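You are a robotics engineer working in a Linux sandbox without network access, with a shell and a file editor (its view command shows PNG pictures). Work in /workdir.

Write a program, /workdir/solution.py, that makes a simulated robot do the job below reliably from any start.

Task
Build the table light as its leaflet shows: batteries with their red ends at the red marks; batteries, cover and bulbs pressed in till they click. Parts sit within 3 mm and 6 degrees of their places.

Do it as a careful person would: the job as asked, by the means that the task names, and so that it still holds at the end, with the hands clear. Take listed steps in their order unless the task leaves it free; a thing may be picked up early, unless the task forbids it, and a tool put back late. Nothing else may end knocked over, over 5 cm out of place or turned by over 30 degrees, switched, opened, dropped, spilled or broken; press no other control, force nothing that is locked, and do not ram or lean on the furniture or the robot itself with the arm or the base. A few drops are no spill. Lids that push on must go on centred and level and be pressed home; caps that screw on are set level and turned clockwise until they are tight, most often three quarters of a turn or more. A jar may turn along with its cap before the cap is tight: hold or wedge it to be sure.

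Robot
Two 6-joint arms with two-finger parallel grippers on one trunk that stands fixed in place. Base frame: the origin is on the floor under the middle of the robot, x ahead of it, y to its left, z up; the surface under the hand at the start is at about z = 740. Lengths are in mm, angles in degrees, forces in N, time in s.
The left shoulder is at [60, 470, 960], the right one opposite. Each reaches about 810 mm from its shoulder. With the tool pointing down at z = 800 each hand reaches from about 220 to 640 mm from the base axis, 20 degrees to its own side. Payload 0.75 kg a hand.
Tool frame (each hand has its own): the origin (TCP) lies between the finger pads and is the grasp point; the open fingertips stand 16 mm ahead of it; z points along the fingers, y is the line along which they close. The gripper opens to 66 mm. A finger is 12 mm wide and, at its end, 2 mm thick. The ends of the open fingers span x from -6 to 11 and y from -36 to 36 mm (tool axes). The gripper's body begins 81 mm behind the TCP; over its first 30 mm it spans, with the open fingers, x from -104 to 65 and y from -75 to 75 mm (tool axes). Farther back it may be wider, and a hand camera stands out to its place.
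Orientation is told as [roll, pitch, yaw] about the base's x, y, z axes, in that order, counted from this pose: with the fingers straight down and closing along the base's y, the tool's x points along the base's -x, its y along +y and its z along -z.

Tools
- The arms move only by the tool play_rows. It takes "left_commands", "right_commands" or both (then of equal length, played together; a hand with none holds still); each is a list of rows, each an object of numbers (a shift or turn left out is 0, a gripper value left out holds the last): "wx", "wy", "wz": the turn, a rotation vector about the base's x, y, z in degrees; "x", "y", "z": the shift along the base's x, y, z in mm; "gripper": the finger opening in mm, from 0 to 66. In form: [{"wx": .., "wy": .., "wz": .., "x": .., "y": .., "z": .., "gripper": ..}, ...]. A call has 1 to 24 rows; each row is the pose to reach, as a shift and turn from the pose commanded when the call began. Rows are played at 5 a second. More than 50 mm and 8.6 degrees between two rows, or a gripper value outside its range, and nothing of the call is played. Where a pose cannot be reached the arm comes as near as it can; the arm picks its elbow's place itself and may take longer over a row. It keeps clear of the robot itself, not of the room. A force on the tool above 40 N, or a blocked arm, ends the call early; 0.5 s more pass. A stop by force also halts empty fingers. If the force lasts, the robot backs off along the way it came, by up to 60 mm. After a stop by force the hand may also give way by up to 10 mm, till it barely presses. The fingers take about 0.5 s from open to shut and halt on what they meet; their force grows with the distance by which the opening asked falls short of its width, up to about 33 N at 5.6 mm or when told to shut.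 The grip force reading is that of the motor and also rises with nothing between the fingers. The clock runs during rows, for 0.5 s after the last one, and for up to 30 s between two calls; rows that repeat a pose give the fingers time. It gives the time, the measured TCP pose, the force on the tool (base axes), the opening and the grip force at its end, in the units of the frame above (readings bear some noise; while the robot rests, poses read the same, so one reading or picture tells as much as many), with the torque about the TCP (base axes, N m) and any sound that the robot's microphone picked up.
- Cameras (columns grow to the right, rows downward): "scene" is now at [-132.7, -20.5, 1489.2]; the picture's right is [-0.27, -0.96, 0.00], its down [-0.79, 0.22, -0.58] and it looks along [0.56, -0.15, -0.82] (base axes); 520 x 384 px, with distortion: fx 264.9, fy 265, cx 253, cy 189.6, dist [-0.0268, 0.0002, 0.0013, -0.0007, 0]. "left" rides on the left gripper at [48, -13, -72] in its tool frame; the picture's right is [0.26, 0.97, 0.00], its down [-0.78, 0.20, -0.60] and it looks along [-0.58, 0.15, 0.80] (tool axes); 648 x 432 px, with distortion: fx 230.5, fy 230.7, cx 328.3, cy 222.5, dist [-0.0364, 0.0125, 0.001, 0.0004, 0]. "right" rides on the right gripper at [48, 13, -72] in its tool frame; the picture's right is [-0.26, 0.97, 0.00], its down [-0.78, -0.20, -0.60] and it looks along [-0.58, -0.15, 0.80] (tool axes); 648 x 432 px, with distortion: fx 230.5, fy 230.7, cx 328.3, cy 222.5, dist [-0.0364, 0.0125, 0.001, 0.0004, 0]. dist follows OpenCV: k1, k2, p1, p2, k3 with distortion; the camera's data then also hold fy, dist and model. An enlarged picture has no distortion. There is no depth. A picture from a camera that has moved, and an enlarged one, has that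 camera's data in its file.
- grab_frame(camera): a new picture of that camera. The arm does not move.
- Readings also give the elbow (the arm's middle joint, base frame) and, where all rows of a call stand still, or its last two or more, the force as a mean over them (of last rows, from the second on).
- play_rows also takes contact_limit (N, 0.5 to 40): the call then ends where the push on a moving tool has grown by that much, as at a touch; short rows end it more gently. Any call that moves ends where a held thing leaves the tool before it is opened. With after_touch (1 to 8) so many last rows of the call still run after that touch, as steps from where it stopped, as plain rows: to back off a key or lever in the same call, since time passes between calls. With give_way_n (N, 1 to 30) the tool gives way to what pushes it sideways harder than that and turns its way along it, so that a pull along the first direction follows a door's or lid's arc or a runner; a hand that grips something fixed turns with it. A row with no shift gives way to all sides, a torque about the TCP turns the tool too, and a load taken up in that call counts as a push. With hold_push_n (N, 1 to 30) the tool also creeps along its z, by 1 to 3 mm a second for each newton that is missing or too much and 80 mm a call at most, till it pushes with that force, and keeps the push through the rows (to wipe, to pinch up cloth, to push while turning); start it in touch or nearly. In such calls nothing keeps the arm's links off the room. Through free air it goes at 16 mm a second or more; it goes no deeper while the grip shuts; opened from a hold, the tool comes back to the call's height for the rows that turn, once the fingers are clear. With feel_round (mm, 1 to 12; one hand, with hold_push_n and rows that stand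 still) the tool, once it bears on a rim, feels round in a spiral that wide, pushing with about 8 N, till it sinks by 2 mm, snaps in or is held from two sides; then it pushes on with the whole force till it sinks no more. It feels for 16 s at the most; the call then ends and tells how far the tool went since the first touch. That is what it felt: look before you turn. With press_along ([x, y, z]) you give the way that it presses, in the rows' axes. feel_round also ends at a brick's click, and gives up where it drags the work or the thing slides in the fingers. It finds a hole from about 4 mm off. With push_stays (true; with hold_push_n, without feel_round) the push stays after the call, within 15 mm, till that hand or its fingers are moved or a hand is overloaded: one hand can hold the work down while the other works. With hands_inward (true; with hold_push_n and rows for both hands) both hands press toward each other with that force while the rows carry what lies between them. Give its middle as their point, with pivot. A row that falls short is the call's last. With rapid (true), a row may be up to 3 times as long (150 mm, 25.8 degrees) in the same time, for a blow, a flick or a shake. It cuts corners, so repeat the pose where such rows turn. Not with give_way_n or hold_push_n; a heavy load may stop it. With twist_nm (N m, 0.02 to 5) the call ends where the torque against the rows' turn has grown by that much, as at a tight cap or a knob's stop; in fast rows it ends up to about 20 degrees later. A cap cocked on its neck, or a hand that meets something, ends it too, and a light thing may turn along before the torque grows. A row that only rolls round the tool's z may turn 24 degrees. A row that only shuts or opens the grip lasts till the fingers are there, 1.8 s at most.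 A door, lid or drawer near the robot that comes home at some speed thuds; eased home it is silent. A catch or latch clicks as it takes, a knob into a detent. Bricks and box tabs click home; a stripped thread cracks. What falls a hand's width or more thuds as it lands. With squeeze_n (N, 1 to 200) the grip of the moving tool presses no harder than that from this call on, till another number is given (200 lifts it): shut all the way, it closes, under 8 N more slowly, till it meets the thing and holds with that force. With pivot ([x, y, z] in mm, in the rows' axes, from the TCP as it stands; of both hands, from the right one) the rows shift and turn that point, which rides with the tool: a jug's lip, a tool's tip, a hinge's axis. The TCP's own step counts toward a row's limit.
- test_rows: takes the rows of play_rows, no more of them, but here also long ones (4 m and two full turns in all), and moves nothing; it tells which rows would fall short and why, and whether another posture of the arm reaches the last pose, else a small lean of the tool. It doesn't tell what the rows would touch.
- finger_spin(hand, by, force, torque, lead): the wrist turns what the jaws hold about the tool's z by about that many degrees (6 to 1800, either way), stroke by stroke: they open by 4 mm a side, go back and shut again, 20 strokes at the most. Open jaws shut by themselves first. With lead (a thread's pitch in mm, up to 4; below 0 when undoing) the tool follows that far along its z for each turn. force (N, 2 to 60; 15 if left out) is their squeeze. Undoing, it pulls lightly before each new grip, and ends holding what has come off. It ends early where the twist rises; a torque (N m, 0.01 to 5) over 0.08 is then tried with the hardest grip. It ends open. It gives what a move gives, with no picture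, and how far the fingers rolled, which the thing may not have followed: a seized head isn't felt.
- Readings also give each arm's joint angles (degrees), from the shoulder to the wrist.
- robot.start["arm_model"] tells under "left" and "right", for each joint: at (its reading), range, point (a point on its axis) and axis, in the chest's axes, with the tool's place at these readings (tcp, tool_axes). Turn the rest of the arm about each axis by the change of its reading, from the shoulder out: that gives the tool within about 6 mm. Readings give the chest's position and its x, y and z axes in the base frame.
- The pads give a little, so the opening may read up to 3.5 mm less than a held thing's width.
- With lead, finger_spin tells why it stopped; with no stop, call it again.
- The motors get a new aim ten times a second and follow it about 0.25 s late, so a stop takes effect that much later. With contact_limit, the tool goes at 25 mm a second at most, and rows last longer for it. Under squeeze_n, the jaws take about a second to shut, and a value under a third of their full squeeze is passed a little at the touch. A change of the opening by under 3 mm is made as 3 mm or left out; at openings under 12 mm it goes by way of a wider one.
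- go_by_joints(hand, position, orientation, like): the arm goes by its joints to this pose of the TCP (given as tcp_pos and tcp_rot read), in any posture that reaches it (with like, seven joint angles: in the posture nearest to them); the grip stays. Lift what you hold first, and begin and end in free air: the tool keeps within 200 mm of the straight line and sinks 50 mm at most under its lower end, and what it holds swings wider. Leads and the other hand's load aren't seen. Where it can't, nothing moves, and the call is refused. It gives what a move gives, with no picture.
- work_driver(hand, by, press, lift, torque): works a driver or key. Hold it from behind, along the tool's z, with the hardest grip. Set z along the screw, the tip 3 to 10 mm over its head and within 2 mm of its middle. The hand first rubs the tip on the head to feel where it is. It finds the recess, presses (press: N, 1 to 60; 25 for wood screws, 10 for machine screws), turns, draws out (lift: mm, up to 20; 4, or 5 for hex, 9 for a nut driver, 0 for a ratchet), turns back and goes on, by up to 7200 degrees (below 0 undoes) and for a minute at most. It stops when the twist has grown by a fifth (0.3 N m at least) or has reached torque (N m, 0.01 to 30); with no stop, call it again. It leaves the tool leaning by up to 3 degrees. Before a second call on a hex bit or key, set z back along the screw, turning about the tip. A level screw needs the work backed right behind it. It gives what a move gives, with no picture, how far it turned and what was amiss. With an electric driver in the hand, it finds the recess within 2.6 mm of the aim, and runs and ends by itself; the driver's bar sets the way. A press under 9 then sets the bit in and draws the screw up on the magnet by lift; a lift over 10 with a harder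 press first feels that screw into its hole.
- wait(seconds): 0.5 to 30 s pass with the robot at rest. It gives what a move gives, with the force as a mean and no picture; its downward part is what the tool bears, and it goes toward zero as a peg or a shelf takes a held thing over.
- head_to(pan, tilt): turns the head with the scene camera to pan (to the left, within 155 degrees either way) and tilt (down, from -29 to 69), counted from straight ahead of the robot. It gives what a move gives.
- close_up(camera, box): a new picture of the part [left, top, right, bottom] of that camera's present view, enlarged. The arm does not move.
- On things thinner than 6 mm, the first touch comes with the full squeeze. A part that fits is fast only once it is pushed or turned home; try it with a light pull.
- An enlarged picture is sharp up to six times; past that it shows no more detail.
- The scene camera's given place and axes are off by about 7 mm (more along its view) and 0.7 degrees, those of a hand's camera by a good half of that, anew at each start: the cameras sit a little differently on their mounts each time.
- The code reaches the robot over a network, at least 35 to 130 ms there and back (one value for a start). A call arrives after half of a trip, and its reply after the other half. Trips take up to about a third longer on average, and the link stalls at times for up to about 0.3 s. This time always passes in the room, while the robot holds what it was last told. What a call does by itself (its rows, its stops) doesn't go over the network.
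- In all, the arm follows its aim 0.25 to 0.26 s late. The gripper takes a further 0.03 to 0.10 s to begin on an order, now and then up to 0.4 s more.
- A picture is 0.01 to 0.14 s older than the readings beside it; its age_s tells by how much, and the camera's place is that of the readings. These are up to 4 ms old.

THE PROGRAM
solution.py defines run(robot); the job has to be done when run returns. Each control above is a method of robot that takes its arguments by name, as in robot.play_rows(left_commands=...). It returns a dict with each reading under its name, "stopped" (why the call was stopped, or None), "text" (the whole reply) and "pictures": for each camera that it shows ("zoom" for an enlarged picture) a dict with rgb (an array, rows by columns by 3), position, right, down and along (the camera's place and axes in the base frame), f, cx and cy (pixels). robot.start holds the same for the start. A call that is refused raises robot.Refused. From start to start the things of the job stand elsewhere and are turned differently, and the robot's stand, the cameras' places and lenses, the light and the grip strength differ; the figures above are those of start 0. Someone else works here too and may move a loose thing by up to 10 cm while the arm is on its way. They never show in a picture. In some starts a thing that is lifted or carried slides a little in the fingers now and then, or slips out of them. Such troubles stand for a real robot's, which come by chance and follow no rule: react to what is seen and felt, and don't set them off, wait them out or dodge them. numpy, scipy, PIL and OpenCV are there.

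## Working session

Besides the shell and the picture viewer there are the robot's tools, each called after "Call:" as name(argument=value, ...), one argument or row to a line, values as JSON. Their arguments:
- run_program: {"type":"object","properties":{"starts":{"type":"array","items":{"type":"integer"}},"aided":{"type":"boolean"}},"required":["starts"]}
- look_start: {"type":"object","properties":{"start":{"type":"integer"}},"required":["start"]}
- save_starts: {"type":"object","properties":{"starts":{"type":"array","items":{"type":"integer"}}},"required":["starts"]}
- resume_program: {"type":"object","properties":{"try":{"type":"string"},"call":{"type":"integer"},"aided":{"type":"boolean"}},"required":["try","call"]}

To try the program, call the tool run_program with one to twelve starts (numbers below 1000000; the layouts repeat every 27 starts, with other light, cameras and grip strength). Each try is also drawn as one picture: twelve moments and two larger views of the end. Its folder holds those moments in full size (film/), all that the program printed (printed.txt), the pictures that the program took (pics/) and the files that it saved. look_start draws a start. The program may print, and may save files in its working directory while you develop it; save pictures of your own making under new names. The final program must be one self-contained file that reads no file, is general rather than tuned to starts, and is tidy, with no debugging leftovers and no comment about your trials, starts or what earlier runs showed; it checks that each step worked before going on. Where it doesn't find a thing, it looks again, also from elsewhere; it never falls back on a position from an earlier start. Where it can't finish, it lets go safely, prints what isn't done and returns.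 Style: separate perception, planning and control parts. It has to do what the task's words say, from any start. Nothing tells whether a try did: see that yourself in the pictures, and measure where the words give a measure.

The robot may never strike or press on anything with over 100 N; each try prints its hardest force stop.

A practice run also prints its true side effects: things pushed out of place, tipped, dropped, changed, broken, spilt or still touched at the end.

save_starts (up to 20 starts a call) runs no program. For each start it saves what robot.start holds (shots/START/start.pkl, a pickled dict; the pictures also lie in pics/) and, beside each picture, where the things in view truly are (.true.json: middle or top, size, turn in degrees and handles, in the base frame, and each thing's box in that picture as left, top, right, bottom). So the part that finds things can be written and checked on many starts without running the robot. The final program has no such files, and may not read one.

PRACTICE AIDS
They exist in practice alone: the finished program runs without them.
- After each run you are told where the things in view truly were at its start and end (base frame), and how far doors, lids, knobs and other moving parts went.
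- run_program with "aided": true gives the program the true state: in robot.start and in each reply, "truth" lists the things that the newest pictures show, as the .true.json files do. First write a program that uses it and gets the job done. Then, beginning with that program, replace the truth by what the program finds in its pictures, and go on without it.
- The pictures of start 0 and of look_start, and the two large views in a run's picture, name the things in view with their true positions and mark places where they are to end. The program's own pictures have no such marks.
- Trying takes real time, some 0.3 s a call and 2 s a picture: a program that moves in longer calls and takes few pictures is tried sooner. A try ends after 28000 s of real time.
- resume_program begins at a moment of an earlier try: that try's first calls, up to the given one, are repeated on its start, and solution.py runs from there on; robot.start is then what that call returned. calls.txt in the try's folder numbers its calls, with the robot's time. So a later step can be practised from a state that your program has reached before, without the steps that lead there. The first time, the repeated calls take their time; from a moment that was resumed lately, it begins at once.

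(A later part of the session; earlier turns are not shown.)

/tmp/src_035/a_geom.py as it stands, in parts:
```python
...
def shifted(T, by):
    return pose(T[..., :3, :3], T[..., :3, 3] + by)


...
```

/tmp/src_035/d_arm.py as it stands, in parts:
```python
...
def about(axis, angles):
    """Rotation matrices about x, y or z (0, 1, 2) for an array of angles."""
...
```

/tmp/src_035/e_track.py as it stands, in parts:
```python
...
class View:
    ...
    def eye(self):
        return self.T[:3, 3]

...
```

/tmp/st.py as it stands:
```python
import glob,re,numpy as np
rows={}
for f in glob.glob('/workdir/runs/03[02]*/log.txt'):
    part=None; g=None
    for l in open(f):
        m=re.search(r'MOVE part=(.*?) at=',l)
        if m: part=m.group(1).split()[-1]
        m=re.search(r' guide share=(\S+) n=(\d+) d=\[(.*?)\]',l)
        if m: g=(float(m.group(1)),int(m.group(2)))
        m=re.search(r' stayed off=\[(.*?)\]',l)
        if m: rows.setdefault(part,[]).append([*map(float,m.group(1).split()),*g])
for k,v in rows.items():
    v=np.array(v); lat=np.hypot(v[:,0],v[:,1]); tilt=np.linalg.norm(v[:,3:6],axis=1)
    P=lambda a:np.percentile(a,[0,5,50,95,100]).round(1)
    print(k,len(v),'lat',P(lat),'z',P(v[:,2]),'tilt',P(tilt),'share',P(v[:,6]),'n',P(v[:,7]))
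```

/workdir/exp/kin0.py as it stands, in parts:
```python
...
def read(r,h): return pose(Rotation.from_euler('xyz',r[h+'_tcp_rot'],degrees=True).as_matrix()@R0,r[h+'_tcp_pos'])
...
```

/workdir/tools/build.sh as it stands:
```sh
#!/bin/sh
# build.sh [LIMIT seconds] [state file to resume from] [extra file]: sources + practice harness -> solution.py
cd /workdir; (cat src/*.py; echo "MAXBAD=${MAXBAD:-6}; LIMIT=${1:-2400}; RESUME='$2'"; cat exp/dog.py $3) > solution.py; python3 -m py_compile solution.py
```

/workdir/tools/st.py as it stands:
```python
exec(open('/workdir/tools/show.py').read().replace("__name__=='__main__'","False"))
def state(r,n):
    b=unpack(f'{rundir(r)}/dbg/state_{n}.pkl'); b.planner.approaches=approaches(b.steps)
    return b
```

```bash
cd /workdir; for s in 105 109 114 121 103 102; do echo "== $s"; grep -B7 -A3 "not found where" runs/036_start$s/log.txt | grep -v "close k" | cut -c1-140; done | head -120
```

```text
== 105
273 c273 375s press N=6.62 miss=[-2.0 -0.9 1.1 0.5 -0.4 0.1] f=[-4.8 -2.5 11.7] click=0 w=28.00
274 c274 376s heard what=snap
275 c274 376s press N=14.90 miss=[-0.6 -0.4 -0.7 0.7 -0.6 0.1] f=[0.5 2.2 20.1] click=1 w=28.00
276 c288 384s base share=0.90 place=[458.5 -105.9 3.6]
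277 c288 384s MOVE part=stem at=[473 23 770] arm=right cost=0.25 to=[558 -72 752] seat=True
280 c290 396s loose share=0.21 n=165 like=0.15
283 c292 398s loose share=0.16 n=167 like=0.10
284 c292 398s TROUBLE why=stem: not found where it was
285 c303 402s base share=0.91 place=[458.5 -105.9 3.6]
288 c305 407s tour hand=left q=[37 33 65 20.0 71 80] ok=[]
289 c305 407s search missing={} doubtful=bulb[431.  -3.]0.51 red sh[ 459. -437.]0.46
292 c308 412s tour hand=right q=[-18.0 13.0 94 25 82 26] ok=[]
293 c308 412s search missing={} doubtful=bulb[431.  -3.]0.51
294 c308 412s MOVE part=stem at=[552 293 758] arm=left cost=1.71 to=[558 -72 752] seat=True
297 c311 424s loose share=0.28 n=187 like=0.35
300 c313 426s loose share=0.31 n=177 like=0.25
301 c313 426s TROUBLE why=stem: not found where it was
302 c324 429s base share=0.91 place=[458.4 -105.9 3.6]
305 c326 433s tour hand=left q=[4.0 28 72 23 80 48] ok=[]
306 c326 433s search missing={} doubtful=bulb[431.  -3.]0.51
== 109
613 c515 730s inspect d=[-0.8 0.3 -0.4 1.6 -2.4 2.0] over=0.62 grip=[0.0 70 0.0] w=15.00 open=27.00 cost=3.15
624 c524 740s grip miss=[0.3 0.9 -1.7 0.2 -0.4 -0.7] width=13.80 f=[1.0 -2.3 5.9] ff=23.90
626 c526 742s held share=1.00 n=18 d=[-0.4 0.1 -0.4 0.1 -1.4 0.2] w=13.80
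629 c528 748s held share=1.00 n=18 d=[0.1 0.0 -0.0 0.1 0.7 0.1] w=13.80
630 c528 748s guide share=0.00 n=0 d=[0.0 -0.0 0.0 0.0 0.0 0.0]
631 c528 748s TROUBLE why=stem: not found where it was
632 c539 754s base share=0.82 place=[365.8 -35.2 170.6]
635 c542 762s held share=1.00 n=18 d=[-0.2 0.0 -0.1 -0.0 -1.4 -0.0] w=13.80
636 c542 762s guide share=0.00 n=0 d=[0.0 0.0 0.0 0.0 0.0 0.0]
637 c542 762s TROUBLE why=stem: not found where it was
638 c554 771s base share=0.82 place=[365.8 -35.2 170.6]
641 c557 780s held share=1.00 n=18 d=[0.1 -0.0 0.1 -0.0 1.1 -0.0] w=13.80
642 c557 780s guide share=0.00 n=0 d=[0.0 0.0 0.0 0.0 0.0 0.0]
643 c557 780s TROUBLE why=stem: not found where it was
646 c560 788s held share=1.00 n=18 d=[0.1 0.0 -0.0 0.1 -0.0 0.1] w=13.80
650 c567 796s MOVE part=bulb at=[352 134 774] arm=left cost=1.40 to=[361 -63 844] seat=True
== 114
394 c328 505s grip miss=[-0.1 -0.3 0.3 0.4 0.4 -0.3] width=37.60 f=[-4.6 0.5 2.6] ff=32.50
396 c330 507s held share=0.94 n=150 d=[0.7 0.1 0.5 0.1 0.4 -0.2] w=37.60
399 c332 512s held share=0.95 n=150 d=[-0.0 0.0 0.1 0.0 -0.4 -0.1] w=37.60
403 c339 521s MOVE part=stem at=[324 342 781] arm=left cost=0.45 to=[410 17.0 752] seat=True
406 c341 529s loose share=0.36 n=201 like=0.46
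409 c343 531s loose share=0.34 n=190 like=0.43
410 c343 531s TROUBLE why=stem: not found where it was
411 c354 535s base share=0.82 place=[358.4 30.1 -162.2]
414 c356 539s tour hand=left q=[-7.0 -14.0 129 27 69 34] ok=[]
415 c356 539s search missing={} doubtful=stem[222. 290.]0.47 red sh[ 429. -299.]0.42
== 121
366 c311 429s press N=6.58 miss=[0.1 0.4 1.2 -0.0 -0.1 -0.8] f=[-4.4 -6.0 9.5] click=0 w=28.00
367 c312 430s heard what=snap
368 c312 430s press N=14.80 miss=[0.4 0.2 -0.0 -0.2 -0.1 -1.0] f=[-1.4 -1.4 19.8] click=1 w=28.00
369 c326 440s base share=0.87 place=[464.8 -23.9 -175.1]
370 c326 440s MOVE part=stem at=[469 441 770] arm=left cost=0.98 to=[566 -43 752] seat=True
373 c328 452s loose share=0.19 n=161 like=0.18
376 c330 454s loose share=0.13 n=169 like=0.20
377 c330 454s TROUBLE why=stem: not found where it was
378 c341 459s base share=0.87 place=[464.9 -23.9 -175.1]
381 c343 462s tour hand=left q=[-17.0 18.0 92 22 79 27] ok=[]
382 c343 462s search missing={} doubtful=stem[397. 164.]0.50
== 103
349 c321 448s seated off=[1.2 -1.8 -0.4 -2.6 -1.1 0.0] home=True f=[1.0 -1.9 -1.1] slid=0.27 lowest=-0.36
351 c324 452s loose share=0.75 n=163 like=0.85
352 c324 452s guide share=0.91 n=242 d=[0.3 -0.0 1.3 -0.3 -0.4 0.2]
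353 c324 452s stayed off=[1.3 -0.3 -0.7 0.1 -0.2 0.0]
354 c324 452s MOVE part=stem at=[513 69 774] arm=left cost=2.46 to=[439 -131 752] seat=True
357 c326 457s loose share=0.05 n=197 like=0.13
360 c328 459s loose share=0.05 n=168 like=0.13
361 c328 459s TROUBLE why=stem: not found where it was
362 c339 464s base share=0.85 place=[460 -77.3 98.1]
363 c339 464s mat name=tray share=0.92 d=[0.8 1.5 -0.1]
366 c341 468s tour hand=left q=[29 35 64 22 71 74] ok=[]
== 102
1169 c958 1306s seated off=[0.5 -1.6 0.9 0.0 0.0 -0.0] home=True f=[0.9 1.3 -0.3] slid=0.00 lowest=0.58
1171 c961 1310s loose share=0.96 n=134 like=0.56
1172 c961 1310s guide share=0.90 n=40 d=[0.1 1.2 -0.4 0.1 -0.3 -0.0]
1173 c961 1310s stayed off=[-0.4 -1.4 0.8 0.2 0.1 -0.0]
1174 c961 1310s MOVE part=green shade at=[658 -302 769] arm=right cost=0.25 to=[403 -13.0 838] seat=True
1177 c963 1315s loose share=0.04 n=134 like=0.06
1180 c965 1317s loose share=0.00 n=134 like=0.06
1181 c965 1317s TROUBLE why=green shade: not found where it was
1182 c976 1320s base share=0.79 place=[432.5 -11.4 92]
1185 c978 1325s tour hand=right q=[8.0 28 74 14.0 60 75] ok=[]
1186 c978 1325s search missing={}
```

```bash
cd /workdir && cat src/i_gauge.py
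```

```text
# ======================================================================================
# Perception, part 6: measuring a known thing from close by
# ======================================================================================

GRIP_PLAY = spread(2.5, 0.5, 2.5, 3, 9, 2)  # how a part may sit between the pads, in the tool's axes


def likeness_of(part, view, bench):
    """How well a part's colours show in the view where it is believed to be; 1 is usual."""
    if part.name not in KINDS:
        return 1.0
    kind = KINDS[part.name]
    stencil = next(stencil for stencil in kind.stencils if stencil.shape is part.shape)
    painting = Painting(view, *bench.swatches(), (bench.tray, bench.base, bench.leaflet))
    for other in bench.parts:
        if other is not part and view.depth(other.centre) < view.depth(part.centre):
            painting.blank(other)
    return stencil.likeness([painting], part.T[None, :3, 3], part.T[None, :3, 2])[0] / kind.usual


def gauge_loose(part, view, bench, lenient=False):
    """Sets a part's pose by a close view, and tells whether it is there."""
    others, before, doubt = bench.sight_blockers(but=part), part.T, spread(4, 4, 2, 6, 6, 6)
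    fits = [track(part, [view], others, doubt), align(part, [view], others, doubt, 4.0)]
    if part.name in KINDS:
        fits = [refit(Thing(part.name, part.shape, fit.T), [view], others, spread(2, 2, 1.5, 5, 5, 5)) for fit in fits]
    fit = fits[fits[1].share * min(fits[1].count, 40) > (fits[0].share + 0.05) * min(fits[0].count, 40)]
    part.T = fit.T
    likeness = likeness_of(part, view, bench)
    note('loose', view, [part], others, share=fit.share, n=fit.count, like=likeness)  #D
    shown = fit.share > 0.45 and likeness * fit.share > 0.3 or fit.count > 70 and fit.share > 0.6
    if fit.count > 15 and (shown or lenient and fit.share > 0.35):
        return True
    part.T = before
    return False


def likelier_stem(stem, view, bench):
    """A stem of another length that fits the view clearly better than this lying one, or None."""
    def merit(rival):
        fit = align(rival, [view], bench.sight_blockers(but=stem), spread(1, 1, 1, 2, 2, 2), 1.5)
        return fit.count * (2 * fit.share - 1) + 15 * (rival.shape is stem.shape)

    best = max((Thing("stem", shape, stem.T @ pose(p=(stem.shape.length - length) * UP))
                for length, shape in STEMS.items()), key=merit)
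    return None if best.shape is stem.shape else best


def gauge_held(part, view, tool, others, play=GRIP_PLAY):
    """The fit of a part that is believed to sit between the pads of the tool."""
    pads = apply(tool, (PAD_X, 0, 10))
    J = lever(pads, part.centre) @ block_diag(tool[:3, :3], tool[:3, :3])
    doubt, best = J @ play @ J.T, None
    for swing in (0, -14, 14, -30, 30):
        start = twist_pose(np.r_[0, 0, 0, swing * tool[:3, 1]], pads) @ part.T
        for reach in (3.0, 7.0):
            fit = align(part, [view], others, doubt, reach, start)
            best = fit if best is None or fit.share > best.share + 0.03 else best
            if best.share > 0.78:
                return best
    return best


def gauge_guide(guide, view, others):
    """The fit of the thing that a part is to go on or into."""
    sway = 1.5 if guide.name == "stem" else 0.6
    doubt = spread(4, 4, 2.5, sway, sway, 2)
    fits = [align(guide, [view], others, 1.5 * doubt, 1.5, rough.T)
            for rough in (align(guide, [view], others, doubt, 4.0), track(guide, [view], others, doubt))]
    return max(fits, key=lambda fit: fit.share * min(fit.count, 40))


def gauge_ground(part, view, bench):
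    """Shifts the mats and the base on the map to how a close view shows them beside a part."""
    for thing in (bench.tray, bench.mat, bench.base):
        if thing.distance(part.centre[None])[0] < 40:
            fit = align(thing, [view], bench.sight_blockers(but=thing), spread(2, 2, 0.5, 0.1, 0.1, 0.3), 3.5)
            shift = twist_between(thing.T, fit.T, part.centre)[:3] * [1, 1, 0]
            note('ground', name=thing.name, share=fit.share, n=fit.count, shift=shift) if np.linalg.norm(shift) > 2 else None  #D
            if fit.count > 7 and fit.share > 0.8:
                thing.T = shifted(thing.T, shift)
    bench.move_base(bench.base.T)


def gauge_seated(part, view, bench):
    """The fit of a part that may be in its seat, in a view in which the base has been found."""
    return align(part, [view], bench.sight_blockers(but=part), spread(1.5, 1.5, 1.5, 1, 1, 1), 3.0)


def stands_there(part, view, bench):
    """Whether a view in which the base and the mats have been found shows the part at its pose."""
    fit = gauge_seated(part, view, bench)
    note('checkfree', name=part.name, share=fit.share, n=fit.count) if fit.share > .4 else None  #D
    return fit.count > 45 and fit.share > 0.62 and likeness_of(part, view, bench) > 0.3


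def like(shape, T, near):
    """Of the poses in which a part looks as it does at T, the one closest to near."""
    if isinstance(shape, Turned):
        return pose(rot(turn_between(near[:3, 2], T[:3, 2])) @ near[:3, :3], T[:3, 3])
    return T if T[:3, 0] @ near[:3, 0] > 0 else T @ pose(about(2, 180.0))
```

```bash
cd /workdir && MAXBAD=12 tools/build.sh 4800 && cp -r src /tmp/src_037; for d in runs/033*; do rm -rf $d/dbg $d/pics; done; df -h . | tail -1; python3 - <<'E'
exec(open('/workdir/tools/st.py').read())
print(shifted(np.eye(4), 7 * about(2, np.arange(0, 360, 45))[:, 0])[:,:3,3].round(1))
E
```

```text
/dev/vda        252G   25G   57G  31% /
[[ 7.   0.   0. ]
 [ 4.9 -4.9  0. ]
 [ 0.  -7.   0. ]
 [-4.9 -4.9  0. ]
 [-7.  -0.   0. ]
 [-4.9  4.9  0. ]
 [-0.   7.   0. ]
 [ 4.9  4.9  0. ]]
```

Call:
run_program(
  starts=[116,117,118,119,120,122,123,124,125,127,128,130],
  aided=true,
)

```text
start 116: the program ran to its end; ended at 1357 s after 946 calls; force stops 0; side effects: none; picture: runs/037_start116/film.png
truly, at the start (base frame, mm): table light base middle [356.0, 19.0, 761.0], turned -162.0 degrees; short stem middle [247.0, 172.0, 770.0], turned -43.0 degrees; red shade middle [224.0, -147.0, 764.0], turned -179.0 degrees; medium stem middle [432.0, 217.0, 765.0], turned -106.0 degrees; yellow shade middle [530.0, -211.0, 768.0], turned 111.0 degrees; tall stem middle [245.0, 407.0, 798.0], turned -180.0 degrees; green shade middle [404.0, -300.0, 768.0], turned 44.0 degrees; medium stem middle [221.0, 244.0, 780.0], turned 131.0 degrees; purple shade middle [474.0, -284.0, 768.0], turned -79.0 degrees; short stem middle [506.0, 298.0, 778.0], turned 163.0 degrees; blue shade middle [482.0, -117.0, 768.0], turned 89.0 degrees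; push-in bulb middle [397.0, 431.0, 755.0], turned -102.0 degrees; push-in bulb middle [307.0, 172.0, 747.0], turned 174.0 degrees; push-in bulb middle [399.0, 319.0, 755.0], turned -131.0 degrees; push-in bulb middle [533.0, 345.0, 755.0], turned -5.0 degrees; battery middle [599.0, 331.0, 747.0], turned 108.0 degrees
truly, at the end (base frame, mm): table light base middle [355.0, 18.0, 761.0], turned -162.0 degrees; short stem middle [268.0, -40.0, 782.0], turned -107.0 degrees; red shade middle [458.0, 22.0, 817.0], turned 22.0 degrees; medium stem middle [411.0, 7.0, 792.0], turned 159.0 degrees; yellow shade middle [412.0, 7.0, 837.0], turned 161.0 degrees; tall stem middle [364.0, -9.0, 802.0], turned 91.0 degrees; green shade middle [363.0, -9.0, 857.0], turned 154.0 degrees; medium stem middle [316.0, -25.0, 792.0], turned -89.0 degrees; purple shade middle [316.0, -24.0, 837.0], turned 151.0 degrees; short stem middle [458.0, 22.0, 782.0], turned -166.0 degrees; blue shade middle [268.0, -40.0, 817.0], turned 69.0 degrees; push-in bulb middle [268.0, -40.0, 824.0], turned 97.0 degrees; push-in bulb middle [316.0, -25.0, 844.0], turned 116.0 degrees; push-in bulb middle [364.0, -9.0, 864.0], turned 51.0 degrees; push-in bulb middle [411.0, 7.0, 844.0], turned 31.0 degrees; push-in bulb middle [458.0, 22.0, 824.0], turned 81.0 degrees
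the left arm stopped: stopped in row 7 (left hand): the held thing left the tool; the commanded pose is now the measured one
stem: not found where it was
the left arm stopped: stopped in row 5 (left hand): the held thing left the tool; the commanded pose is now the measured one
bulb: no click here, so it is tried elsewhere
bulb: no click here, so it is tried elsewhere
bulb: no click here, so it is tried elsewhere
bulb: no click here, so it is tried elsewhere
The light is built.

start 117: the program ran to its end; ended at 1291 s after 936 calls; force stops 0; side effects: none; picture: runs/037_start117/film.png
truly, at the start (base frame, mm): table light base middle [372.0, -23.0, 761.0], turned -141.0 degrees; short stem middle [241.0, 259.0, 778.0], turned -58.0 degrees; red shade middle [351.0, -395.0, 768.0], turned -34.0 degrees; medium stem middle [225.0, 361.0, 780.0], turned -26.0 degrees; yellow shade middle [228.0, -427.0, 764.0], turned 82.0 degrees; tall stem middle [400.0, 295.0, 798.0], turned -71.0 degrees; green shade middle [450.0, -276.0, 768.0], turned -172.0 degrees; medium stem middle [484.0, 219.0, 788.0], turned -3.0 degrees; purple shade middle [553.0, -182.0, 768.0], turned 65.0 degrees; short stem middle [227.0, 156.0, 770.0], turned 84.0 degrees; blue shade middle [441.0, -390.0, 768.0], turned 80.0 degrees; push-in bulb middle [456.0, 426.0, 747.0], turned -54.0 degrees; push-in bulb middle [344.0, 145.0, 755.0], turned 47.0 degrees; push-in bulb middle [504.0, 157.0, 755.0], turned 139.0 degrees; push-in bulb middle [582.0, 112.0, 747.0], turned 124.0 degrees; battery middle [554.0, 356.0, 755.0], turned -99.0 degrees
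truly, at the end (base frame, mm): table light base middle [369.0, -22.0, 761.0], turned -140.0 degrees; short stem middle [463.0, 21.0, 782.0], turned 33.0 degrees; red shade middle [463.0, 21.0, 817.0], turned 105.0 degrees; medium stem middle [349.0, -76.0, 792.0], turned 24.0 degrees; yellow shade middle [426.0, -11.0, 837.0], turned -89.0 degrees; tall stem middle [387.0, -44.0, 802.0], turned -41.0 degrees; green shade middle [387.0, -44.0, 857.0], turned 98.0 degrees; medium stem middle [425.0, -11.0, 792.0], turned 17.0 degrees; purple shade middle [349.0, -77.0, 837.0], turned 74.0 degrees; short stem middle [311.0, -109.0, 782.0], turned -166.0 degrees; blue shade middle [312.0, -109.0, 817.0], turned -10.0 degrees; push-in bulb middle [311.0, -109.0, 824.0], turned -5.0 degrees; push-in bulb middle [425.0, -11.0, 844.0], turned 45.0 degrees; push-in bulb middle [387.0, -44.0, 864.0], turned 62.0 degrees; push-in bulb middle [463.0, 21.0, 824.0], turned 75.0 degrees; battery middle [330.0, -20.0, 780.0], turned -140.0 degrees
the fingers met something on the way down
bulb: no click here, so it is tried elsewhere
bulb: no click here, so it is tried elsewhere
bulb: no click here, so it is tried elsewhere
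bulb: no click here, so it is tried elsewhere
The light is built.

start 118: the program ran to its end; ended at 1320 s after 905 calls; force stops 0; side effects: none; picture: runs/037_start118/film.png
truly, at the start (base frame, mm): table light base middle [434.0, -117.0, 761.0], turned -1.0 degrees; short stem middle [413.0, 155.0, 778.0], turned 22.0 degrees; red shade middle [241.0, -264.0, 764.0], turned -30.0 degrees; medium stem middle [355.0, 196.0, 789.0], turned 90.0 degrees; yellow shade middle [340.0, -368.0, 768.0], turned -84.0 degrees; tall stem middle [486.0, 268.0, 798.0], turned -167.0 degrees; green shade middle [250.0, -468.0, 768.0], turned -20.0 degrees; medium stem middle [323.0, 23.0, 780.0], turned -26.0 degrees; purple shade middle [436.0, -448.0, 768.0], turned 167.0 degrees; short stem middle [238.0, 202.0, 778.0], turned 176.0 degrees; blue shade middle [338.0, -507.0, 768.0], turned -90.0 degrees; push-in bulb middle [407.0, 90.0, 755.0], turned 47.0 degrees; push-in bulb middle [558.0, 320.0, 747.0], turned 17.0 degrees; push-in bulb middle [567.0, 238.0, 755.0], turned -70.0 degrees; push-in bulb middle [198.0, 119.0, 747.0], turned -144.0 degrees; push-in bulb middle [463.0, 106.0, 755.0], turned 0.0 degrees
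truly, at the end (base frame, mm): table light base middle [360.0, -68.0, 761.0], turned -17.0 degrees; short stem middle [464.0, -71.0, 782.0], turned 133.0 degrees; red shade middle [273.0, -13.0, 817.0], turned 169.0 degrees; medium stem middle [321.0, -27.0, 792.0], turned -179.0 degrees; yellow shade middle [321.0, -28.0, 837.0], turned 126.0 degrees; tall stem middle [369.0, -41.0, 802.0], turned -88.0 degrees; green shade middle [369.0, -41.0, 857.0], turned -163.0 degrees; medium stem middle [416.0, -56.0, 792.0], turned 25.0 degrees; purple shade middle [416.0, -57.0, 837.0], turned 37.0 degrees; short stem middle [273.0, -12.0, 782.0], turned 166.0 degrees; blue shade middle [464.0, -72.0, 817.0], turned 149.0 degrees; push-in bulb middle [464.0, -71.0, 824.0], turned -97.0 degrees; push-in bulb middle [416.0, -56.0, 844.0], turned -58.0 degrees; push-in bulb middle [369.0, -41.0, 864.0], turned 78.0 degrees; push-in bulb middle [321.0, -27.0, 844.0], turned 88.0 degrees; push-in bulb middle [273.0, -12.0, 824.0], turned 49.0 degrees
bulb: no click here, so it is tried elsewhere
bulb: no click here, so it is tried elsewhere
the fingers met something on the way down
purple shade: not found where it was
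The light is built.

start 119: the program ran to its end; ended at 1298 s after 978 calls; force stops 0; side effects: none; picture: runs/037_start119/film.png
truly, at the start (base frame, mm): table light base middle [500.0, 19.0, 761.0], turned 32.0 degrees; short stem middle [285.0, 306.0, 758.0], turned 98.0 degrees; red shade middle [331.0, -246.0, 768.0], turned -26.0 degrees; medium stem middle [453.0, 317.0, 788.0], turned 3.0 degrees; yellow shade middle [604.0, -160.0, 768.0], turned 46.0 degrees; tall stem middle [288.0, 376.0, 798.0], turned -35.0 degrees; green shade middle [319.0, -328.0, 768.0], turned -125.0 degrees; medium stem middle [340.0, 238.0, 789.0], turned 90.0 degrees; purple shade middle [315.0, -165.0, 768.0], turned -143.0 degrees; short stem middle [405.0, 191.0, 778.0], turned 73.0 degrees; blue shade middle [418.0, -335.0, 768.0], turned -12.0 degrees; push-in bulb middle [460.0, 468.0, 747.0], turned -76.0 degrees; push-in bulb middle [304.0, 123.0, 747.0], turned -90.0 degrees; push-in bulb middle [613.0, 393.0, 755.0], turned 40.0 degrees; push-in bulb middle [302.0, 427.0, 755.0], turned -112.0 degrees; push-in bulb middle [549.0, 309.0, 755.0], turned -53.0 degrees
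truly, at the end (base frame, mm): table light base middle [413.0, -17.0, 761.0], turned -8.0 degrees; short stem middle [515.0, -3.0, 782.0], turned -62.0 degrees; red shade middle [318.0, 26.0, 817.0], turned 177.0 degrees; medium stem middle [466.0, 3.0, 792.0], turned 74.0 degrees; yellow shade middle [368.0, 18.0, 837.0], turned 26.0 degrees; tall stem middle [417.0, 11.0, 802.0], turned 85.0 degrees; green shade middle [418.0, 11.0, 857.0], turned 118.0 degrees; medium stem middle [367.0, 18.0, 792.0], turned -129.0 degrees; purple shade middle [466.0, 3.0, 837.0], turned 66.0 degrees; short stem middle [318.0, 26.0, 782.0], turned -137.0 degrees; blue shade middle [515.0, -3.0, 817.0], turned -63.0 degrees; push-in bulb middle [515.0, -3.0, 824.0], turned -156.0 degrees; push-in bulb middle [466.0, 3.0, 844.0], turned -178.0 degrees; push-in bulb middle [417.0, 11.0, 864.0], turned 55.0 degrees; push-in bulb middle [367.0, 18.0, 844.0], turned -143.0 degrees; push-in bulb middle [318.0, 26.0, 824.0], turned -156.0 degrees
the left arm stopped: stopped in row 7 (left hand): the held thing left the tool; the commanded pose is now the measured one
base: not found where it was
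base: not found where it was
bulb: no click here, so it is tried elsewhere
bulb: no click here, so it is tried elsewhere
bulb: no click here, so it is tried elsewhere
bulb: no click here, so it is tried elsewhere
bulb: no click here, so it is tried elsewhere
The light is built.

start 120: the program ran to its end; ended at 1101 s after 806 calls; force stops 0; side effects: none; picture: runs/037_start120/film.png
truly, at the start (base frame, mm): table light base middle [502.0, 27.0, 761.0], turned -21.0 degrees; short stem middle [542.0, 252.0, 778.0], turned -67.0 degrees; red shade middle [287.0, -241.0, 765.0], turned 122.0 degrees; medium stem middle [464.0, 425.0, 788.0], turned -81.0 degrees; yellow shade middle [533.0, -329.0, 768.0], turned -173.0 degrees; tall stem middle [529.0, 432.0, 798.0], turned -94.0 degrees; green shade middle [441.0, -246.0, 768.0], turned 123.0 degrees; medium stem middle [297.0, 171.0, 780.0], turned -62.0 degrees; purple shade middle [356.0, -261.0, 768.0], turned -9.0 degrees; short stem middle [439.0, 285.0, 778.0], turned 105.0 degrees; blue shade middle [439.0, -154.0, 768.0], turned 43.0 degrees; push-in bulb middle [299.0, 394.0, 755.0], turned -17.0 degrees; push-in bulb middle [596.0, 366.0, 755.0], turned -101.0 degrees; push-in bulb middle [570.0, 167.0, 747.0], turned -85.0 degrees; push-in bulb middle [531.0, 327.0, 755.0], turned 141.0 degrees; push-in bulb middle [515.0, 382.0, 755.0], turned -164.0 degrees
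truly, at the end (base frame, mm): table light base middle [399.0, -4.0, 761.0], turned -8.0 degrees; short stem middle [502.0, 9.0, 782.0], turned -46.0 degrees; red shade middle [304.0, 37.0, 817.0], turned -56.0 degrees; yellow shade middle [354.0, 30.0, 837.0], turned 97.0 degrees; green shade middle [403.0, 22.0, 857.0], turned 3.0 degrees; medium stem middle [354.0, 30.0, 792.0], turned 89.0 degrees; purple shade middle [453.0, 16.0, 837.0], turned 60.0 degrees; short stem middle [304.0, 37.0, 782.0], turned -116.0 degrees; blue shade middle [502.0, 9.0, 817.0], turned -68.0 degrees; push-in bulb middle [304.0, 37.0, 824.0], turned 78.0 degrees; push-in bulb middle [453.0, 16.0, 844.0], turned 65.0 degrees; push-in bulb middle [403.0, 23.0, 864.0], turned -83.0 degrees; push-in bulb middle [354.0, 30.0, 844.0], turned -160.0 degrees; push-in bulb middle [502.0, 9.0, 824.0], turned 53.0 degrees; battery middle [367.0, -27.0, 780.0], turned -9.0 degrees; battery middle [423.0, -35.0, 781.0], turned -7.0 degrees
bulb: no click here, so it is tried elsewhere
bulb: no click here, so it is tried elsewhere
The light is built.

start 122: the program ran to its end; ended at 1111 s after 830 calls; force stops 0; side effects: none; picture: runs/037_start122/film.png
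truly, at the start (base frame, mm): table light base middle [389.0, -66.0, 761.0], turned -17.0 degrees; short stem middle [429.0, 293.0, 767.0], turned 120.0 degrees; red shade middle [396.0, -473.0, 768.0], turned -132.0 degrees; medium stem middle [424.0, 103.0, 788.0], turned 5.0 degrees; yellow shade middle [547.0, -348.0, 768.0], turned -31.0 degrees; tall stem middle [491.0, 348.0, 790.0], turned -86.0 degrees; green shade middle [225.0, -419.0, 766.0], turned 120.0 degrees; medium stem middle [222.0, 251.0, 780.0], turned 106.0 degrees; purple shade middle [559.0, -244.0, 768.0], turned 29.0 degrees; short stem middle [287.0, 84.0, 778.0], turned 98.0 degrees; blue shade middle [369.0, -308.0, 768.0], turned -75.0 degrees; push-in bulb middle [504.0, 287.0, 755.0], turned 88.0 degrees; push-in bulb middle [513.0, 201.0, 755.0], turned 37.0 degrees; push-in bulb middle [492.0, 169.0, 755.0], turned 120.0 degrees; push-in bulb middle [223.0, 105.0, 747.0], turned -104.0 degrees; battery middle [568.0, 301.0, 755.0], turned -7.0 degrees
truly, at the end (base frame, mm): table light base middle [388.0, -67.0, 761.0], turned -17.0 degrees; short stem middle [301.0, -11.0, 782.0], turned -19.0 degrees; red shade middle [301.0, -12.0, 817.0], turned 99.0 degrees; medium stem middle [444.0, -55.0, 792.0], turned -65.0 degrees; yellow shade middle [349.0, -26.0, 837.0], turned -62.0 degrees; tall stem middle [396.0, -41.0, 802.0], turned 155.0 degrees; green shade middle [396.0, -40.0, 857.0], turned -69.0 degrees; medium stem middle [348.0, -26.0, 792.0], turned -115.0 degrees; purple shade middle [444.0, -56.0, 837.0], turned 18.0 degrees; short stem middle [492.0, -70.0, 782.0], turned 68.0 degrees; blue shade middle [492.0, -71.0, 817.0], turned 4.0 degrees; push-in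 bulb middle [492.0, -70.0, 824.0], turned 93.0 degrees; push-in bulb middle [348.0, -26.0, 844.0], turned 11.0 degrees; push-in bulb middle [396.0, -41.0, 864.0], turned -173.0 degrees; push-in bulb middle [301.0, -11.0, 824.0], turned 54.0 degrees; battery middle [353.0, -84.0, 780.0], turned -17.0 degrees
bulb: no click here, so it is tried elsewhere
The light is built.

start 123: the program ran to its end; ended at 1276 s after 960 calls; force stops 0; side effects: none; picture: runs/037_start123/film.png
truly, at the start (base frame, mm): table light base middle [411.0, 31.0, 761.0], turned 160.0 degrees; short stem middle [452.0, 244.0, 778.0], turned 83.0 degrees; red shade middle [456.0, -344.0, 768.0], turned 17.0 degrees; medium stem middle [309.0, 214.0, 788.0], turned -74.0 degrees; yellow shade middle [301.0, -149.0, 768.0], turned -163.0 degrees; tall stem middle [600.0, 350.0, 798.0], turned 94.0 degrees; green shade middle [461.0, -269.0, 768.0], turned 90.0 degrees; medium stem middle [514.0, 358.0, 788.0], turned -131.0 degrees; purple shade middle [269.0, -276.0, 764.0], turned 146.0 degrees; short stem middle [424.0, 181.0, 778.0], turned -7.0 degrees; blue shade middle [312.0, -385.0, 765.0], turned 125.0 degrees; push-in bulb middle [586.0, 418.0, 755.0], turned 106.0 degrees; push-in bulb middle [589.0, 196.0, 755.0], turned -127.0 degrees; push-in bulb middle [614.0, 306.0, 755.0], turned 54.0 degrees; push-in bulb middle [534.0, 237.0, 755.0], turned 87.0 degrees; push-in bulb middle [637.0, 161.0, 747.0], turned -17.0 degrees
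truly, at the end (base frame, mm): table light base middle [411.0, 30.0, 761.0], turned 160.0 degrees; short stem middle [308.0, 38.0, 782.0], turned -137.0 degrees; red shade middle [495.0, -32.0, 817.0], turned -4.0 degrees; medium stem middle [355.0, 21.0, 792.0], turned -144.0 degrees; yellow shade middle [448.0, -13.0, 837.0], turned 27.0 degrees; tall stem middle [402.0, 4.0, 802.0], turned 96.0 degrees; green shade middle [402.0, 3.0, 857.0], turned 180.0 degrees; medium stem middle [448.0, -14.0, 792.0], turned 139.0 degrees; purple shade middle [355.0, 21.0, 837.0], turned -32.0 degrees; short stem middle [495.0, -31.0, 782.0], turned 81.0 degrees; blue shade middle [308.0, 38.0, 817.0], turned -136.0 degrees; push-in bulb middle [495.0, -31.0, 824.0], turned 77.0 degrees; push-in bulb middle [448.0, -14.0, 844.0], turned 62.0 degrees; push-in bulb middle [402.0, 4.0, 864.0], turned 84.0 degrees; push-in bulb middle [355.0, 21.0, 844.0], turned -168.0 degrees; push-in bulb middle [308.0, 38.0, 824.0], turned 91.0 degrees
stem: not found where it was
stem: out of reach where it is
bulb: no click here, so it is tried elsewhere
bulb: no click here, so it is tried elsewhere
bulb: no click here, so it is tried elsewhere
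The light is built.

start 124: the program ran to its end; ended at 1080 s after 736 calls; force stops 0; side effects: none; picture: runs/037_start124/film.png
truly, at the start (base frame, mm): table light base middle [410.0, -115.0, 761.0], turned -46.0 degrees; short stem middle [226.0, 162.0, 770.0], turned -63.0 degrees; red shade middle [429.0, -480.0, 768.0], turned -47.0 degrees; medium stem middle [423.0, 272.0, 788.0], turned 101.0 degrees; yellow shade middle [441.0, -296.0, 768.0], turned -115.0 degrees; tall stem middle [468.0, 161.0, 798.0], turned 45.0 degrees; green shade middle [260.0, -481.0, 768.0], turned -71.0 degrees; medium stem middle [244.0, 50.0, 788.0], turned 75.0 degrees; purple shade middle [231.0, -391.0, 764.0], turned -40.0 degrees; short stem middle [355.0, 124.0, 779.0], turned 90.0 degrees; blue shade middle [357.0, -502.0, 768.0], turned 147.0 degrees; push-in bulb middle [544.0, 191.0, 755.0], turned 39.0 degrees; push-in bulb middle [405.0, 62.0, 755.0], turned -9.0 degrees; push-in bulb middle [564.0, 150.0, 755.0], turned 21.0 degrees; push-in bulb middle [504.0, 78.0, 755.0], turned 35.0 degrees; push-in bulb middle [588.0, 42.0, 747.0], turned -66.0 degrees
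truly, at the end (base frame, mm): table light base middle [366.0, -63.0, 761.0], turned -27.0 degrees; short stem middle [290.0, 7.0, 782.0], turned -62.0 degrees; red shade middle [290.0, 7.0, 817.0], turned 173.0 degrees; medium stem middle [334.0, -16.0, 792.0], turned -138.0 degrees; yellow shade middle [334.0, -16.0, 837.0], turned 85.0 degrees; tall stem middle [379.0, -39.0, 802.0], turned -24.0 degrees; green shade middle [379.0, -38.0, 857.0], turned 159.0 degrees; medium stem middle [423.0, -62.0, 792.0], turned -64.0 degrees; purple shade middle [422.0, -62.0, 837.0], turned -89.0 degrees; short stem middle [467.0, -85.0, 782.0], turned 111.0 degrees; blue shade middle [467.0, -85.0, 817.0], turned -104.0 degrees; push-in bulb middle [467.0, -85.0, 824.0], turned 98.0 degrees; push-in bulb middle [423.0, -62.0, 844.0], turned 74.0 degrees; push-in bulb middle [379.0, -39.0, 864.0], turned -170.0 degrees; push-in bulb middle [334.0, -16.0, 844.0], turned 154.0 degrees; push-in bulb middle [290.0, 7.0, 824.0], turned 132.0 degrees
bulb: no click here, so it is tried elsewhere
bulb: no click here, so it is tried elsewhere
The light is built.

start 125: the program ran to its end; ended at 1203 s after 840 calls; force stops 0; side effects: none; picture: runs/037_start125/film.png
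truly, at the start (base frame, mm): table light base middle [459.0, -67.0, 761.0], turned 171.0 degrees; short stem middle [257.0, 312.0, 778.0], turned 40.0 degrees; red shade middle [264.0, -300.0, 768.0], turned 120.0 degrees; medium stem middle [225.0, 243.0, 780.0], turned 110.0 degrees; yellow shade middle [545.0, -361.0, 768.0], turned -104.0 degrees; tall stem middle [391.0, 193.0, 798.0], turned -80.0 degrees; green shade middle [224.0, -384.0, 765.0], turned 15.0 degrees; medium stem middle [482.0, 195.0, 788.0], turned -10.0 degrees; purple shade middle [337.0, -487.0, 766.0], turned 133.0 degrees; short stem middle [396.0, 109.0, 778.0], turned 112.0 degrees; blue shade middle [340.0, -229.0, 768.0], turned -100.0 degrees; push-in bulb middle [451.0, 330.0, 755.0], turned 108.0 degrees; push-in bulb middle [244.0, 109.0, 755.0], turned 175.0 degrees; push-in bulb middle [601.0, 273.0, 747.0], turned 32.0 degrees; push-in bulb middle [545.0, 135.0, 755.0], turned 87.0 degrees; push-in bulb middle [579.0, 76.0, 747.0], turned -73.0 degrees
truly, at the end (base frame, mm): table light base middle [387.0, -4.0, 761.0], turned 173.0 degrees; short stem middle [284.0, -20.0, 782.0], turned 71.0 degrees; red shade middle [482.0, -44.0, 817.0], turned -16.0 degrees; medium stem middle [334.0, -26.0, 792.0], turned -99.0 degrees; yellow shade middle [433.0, -39.0, 837.0], turned 165.0 degrees; tall stem middle [384.0, -32.0, 802.0], turned -160.0 degrees; green shade middle [384.0, -33.0, 857.0], turned 163.0 degrees; medium stem middle [433.0, -38.0, 792.0], turned 69.0 degrees; purple shade middle [334.0, -26.0, 837.0], turned -141.0 degrees; short stem middle [483.0, -44.0, 782.0], turned 32.0 degrees; blue shade middle [284.0, -21.0, 817.0], turned 99.0 degrees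; push-in bulb middle [483.0, -44.0, 824.0], turned 86.0 degrees; push-in bulb middle [334.0, -26.0, 844.0], turned -153.0 degrees; push-in bulb middle [384.0, -32.0, 864.0], turned -61.0 degrees; push-in bulb middle [433.0, -38.0, 844.0], turned 85.0 degrees; push-in bulb middle [284.0, -20.0, 824.0], turned 126.0 degrees
bulb: no click here, so it is tried elsewhere
bulb: no click here, so it is tried elsewhere
bulb: no click here, so it is tried elsewhere
red shade: not found where it was
The light is built.

start 127: the program ran to its end; ended at 1205 s after 919 calls; force stops 0; side effects: none; picture: runs/037_start127/film.png
truly, at the start (base frame, mm): table light base middle [434.0, 22.0, 761.0], turned 90.0 degrees; short stem middle [566.0, 156.0, 754.0], turned -68.0 degrees; red shade middle [624.0, -246.0, 768.0], turned 46.0 degrees; medium stem middle [684.0, 329.0, 780.0], turned 35.0 degrees; yellow shade middle [634.0, -107.0, 764.0], turned 83.0 degrees; tall stem middle [325.0, 328.0, 790.0], turned 168.0 degrees; green shade middle [456.0, -353.0, 768.0], turned 17.0 degrees; medium stem middle [352.0, 233.0, 788.0], turned -79.0 degrees; purple shade middle [322.0, -339.0, 765.0], turned 107.0 degrees; short stem middle [490.0, 337.0, 778.0], turned -17.0 degrees; blue shade middle [451.0, -235.0, 768.0], turned -85.0 degrees; push-in bulb middle [510.0, 460.0, 747.0], turned -23.0 degrees; push-in bulb middle [667.0, 264.0, 755.0], turned 113.0 degrees; push-in bulb middle [615.0, 394.0, 755.0], turned 42.0 degrees; push-in bulb middle [497.0, 158.0, 747.0], turned -177.0 degrees; push-in bulb middle [614.0, 319.0, 755.0], turned 52.0 degrees
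truly, at the end (base frame, mm): table light base middle [434.0, 19.0, 761.0], turned 90.0 degrees; short stem middle [405.0, 119.0, 782.0], turned 16.0 degrees; red shade middle [405.0, -81.0, 817.0], turned 116.0 degrees; medium stem middle [406.0, -32.0, 792.0], turned -6.0 degrees; yellow shade middle [405.0, -31.0, 837.0], turned 143.0 degrees; tall stem middle [406.0, 19.0, 802.0], turned 8.0 degrees; green shade middle [406.0, 19.0, 857.0], turned -13.0 degrees; medium stem middle [405.0, 69.0, 792.0], turned 111.0 degrees; purple shade middle [406.0, 69.0, 837.0], turned 27.0 degrees; short stem middle [405.0, -82.0, 782.0], turned -164.0 degrees; blue shade middle [405.0, 120.0, 817.0], turned 174.0 degrees; push-in bulb middle [405.0, -82.0, 824.0], turned -11.0 degrees; push-in bulb middle [405.0, 69.0, 844.0], turned 81.0 degrees; push-in bulb middle [406.0, 19.0, 864.0], turned 62.0 degrees; push-in bulb middle [406.0, -32.0, 844.0], turned 17.0 degrees; push-in bulb middle [405.0, 119.0, 824.0], turned 45.0 degrees
the fingers met something on the way down
bulb: no click here, so it is tried elsewhere
bulb: no click here, so it is tried elsewhere
bulb: no click here, so it is tried elsewhere
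The light is built.

start 128: the program ran to its end; ended at 1199 s after 927 calls; force stops 0; side effects: none; picture: runs/037_start128/film.png
truly, at the start (base frame, mm): table light base middle [463.0, 25.0, 761.0], turned -157.0 degrees; short stem middle [299.0, 323.0, 778.0], turned 61.0 degrees; red shade middle [284.0, -185.0, 765.0], turned -92.0 degrees; medium stem middle [398.0, 173.0, 780.0], turned 74.0 degrees; yellow shade middle [436.0, -141.0, 768.0], turned -58.0 degrees; tall stem middle [530.0, 324.0, 798.0], turned -7.0 degrees; green shade middle [565.0, -124.0, 768.0], turned 46.0 degrees; medium stem middle [460.0, 318.0, 788.0], turned 83.0 degrees; purple shade middle [467.0, -347.0, 768.0], turned -84.0 degrees; short stem middle [530.0, 429.0, 778.0], turned 85.0 degrees; blue shade middle [375.0, -111.0, 764.0], turned 179.0 degrees; push-in bulb middle [601.0, 456.0, 747.0], turned 29.0 degrees; push-in bulb middle [264.0, 430.0, 747.0], turned -167.0 degrees; push-in bulb middle [531.0, 274.0, 755.0], turned -166.0 degrees; push-in bulb middle [522.0, 224.0, 755.0], turned -162.0 degrees; push-in bulb middle [444.0, 426.0, 755.0], turned -45.0 degrees
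truly, at the end (base frame, mm): table light base middle [461.0, 25.0, 761.0], turned -157.0 degrees; short stem middle [380.0, -40.0, 782.0], turned 121.0 degrees; red shade middle [564.0, 39.0, 817.0], turned -52.0 degrees; medium stem middle [519.0, 19.0, 792.0], turned -157.0 degrees; yellow shade middle [519.0, 20.0, 837.0], turned -139.0 degrees; tall stem middle [473.0, 0.0, 802.0], turned 93.0 degrees; green shade middle [473.0, 0.0, 857.0], turned 56.0 degrees; medium stem middle [427.0, -20.0, 792.0], turned 34.0 degrees; purple shade middle [427.0, -21.0, 837.0], turned 25.0 degrees; blue shade middle [380.0, -39.0, 817.0], turned 109.0 degrees; push-in bulb middle [564.0, 39.0, 824.0], turned 91.0 degrees; push-in bulb middle [427.0, -20.0, 844.0], turned 11.0 degrees; push-in bulb middle [473.0, 0.0, 864.0], turned 81.0 degrees; push-in bulb middle [519.0, 19.0, 844.0], turned 108.0 degrees; push-in bulb middle [380.0, -40.0, 824.0], turned 179.0 degrees; battery middle [477.0, 61.0, 780.0], turned -156.0 degrees
bulb: no click here, so it is tried elsewhere
bulb: no click here, so it is tried elsewhere
bulb: no click here, so it is tried elsewhere
bulb: no click here, so it is tried elsewhere
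bulb: no click here, so it is tried elsewhere
bulb: no click here, so it is tried elsewhere
The light is built.

start 130: the program ran to its end; ended at 1677 s after 1116 calls; force stops 0; side effects: none; picture: runs/037_start130/film.png
truly, at the start (base frame, mm): table light base middle [492.0, -82.0, 761.0], turned 87.0 degrees; short stem middle [542.0, 237.0, 778.0], turned -31.0 degrees; red shade middle [529.0, -300.0, 768.0], turned -36.0 degrees; medium stem middle [512.0, 67.0, 774.0], turned -31.0 degrees; yellow shade middle [665.0, -367.0, 768.0], turned -73.0 degrees; tall stem middle [440.0, 282.0, 799.0], turned 90.0 degrees; green shade middle [602.0, -262.0, 768.0], turned 112.0 degrees; medium stem middle [440.0, 138.0, 789.0], turned 90.0 degrees; purple shade middle [583.0, -386.0, 768.0], turned -139.0 degrees; short stem middle [377.0, 182.0, 770.0], turned -157.0 degrees; blue shade middle [490.0, -424.0, 768.0], turned -73.0 degrees; push-in bulb middle [371.0, 229.0, 747.0], turned -164.0 degrees; push-in bulb middle [420.0, 383.0, 747.0], turned -104.0 degrees; push-in bulb middle [394.0, 74.0, 747.0], turned -46.0 degrees; push-in bulb middle [629.0, 344.0, 747.0], turned 174.0 degrees; battery middle [688.0, 373.0, 747.0], turned 158.0 degrees
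truly, at the end (base frame, mm): table light base middle [455.0, -78.0, 761.0], turned 101.0 degrees; short stem middle [408.0, 14.0, 782.0], turned 54.0 degrees; red shade middle [529.0, -300.0, 768.0], turned -37.0 degrees; medium stem middle [437.0, -133.0, 792.0], turned -128.0 degrees; yellow shade middle [665.0, -367.0, 768.0], turned -74.0 degrees; tall stem middle [427.0, -84.0, 802.0], turned -62.0 degrees; green shade middle [602.0, -262.0, 768.0], turned 112.0 degrees; medium stem middle [417.0, -34.0, 792.0], turned -10.0 degrees; purple shade middle [583.0, -386.0, 768.0], turned -139.0 degrees; short stem middle [448.0, -182.0, 782.0], turned 104.0 degrees; blue shade middle [490.0, -424.0, 768.0], turned -73.0 degrees; push-in bulb middle [408.0, 14.0, 824.0], turned 49.0 degrees; push-in bulb middle [417.0, -34.0, 844.0], turned -43.0 degrees; push-in bulb middle [427.0, -84.0, 864.0], turned 67.0 degrees; push-in bulb middle [437.0, -133.0, 844.0], turned -92.0 degrees; push-in bulb middle [558.0, 537.0, 747.0], turned 129.0 degrees
stem: not found where it was
the left arm stopped: stopped in row 4 (left hand): the held thing left the tool; the commanded pose is now the measured one
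no way is found to bring a bulb to its place
no way is found to bring a bulb to its place
no way is found to bring a bulb to its place
no way is found to bring a bulb to its place
Stopped: too many attempts
Not done: bulb, red shade, yellow shade, green shade, purple shade, blue shade
```

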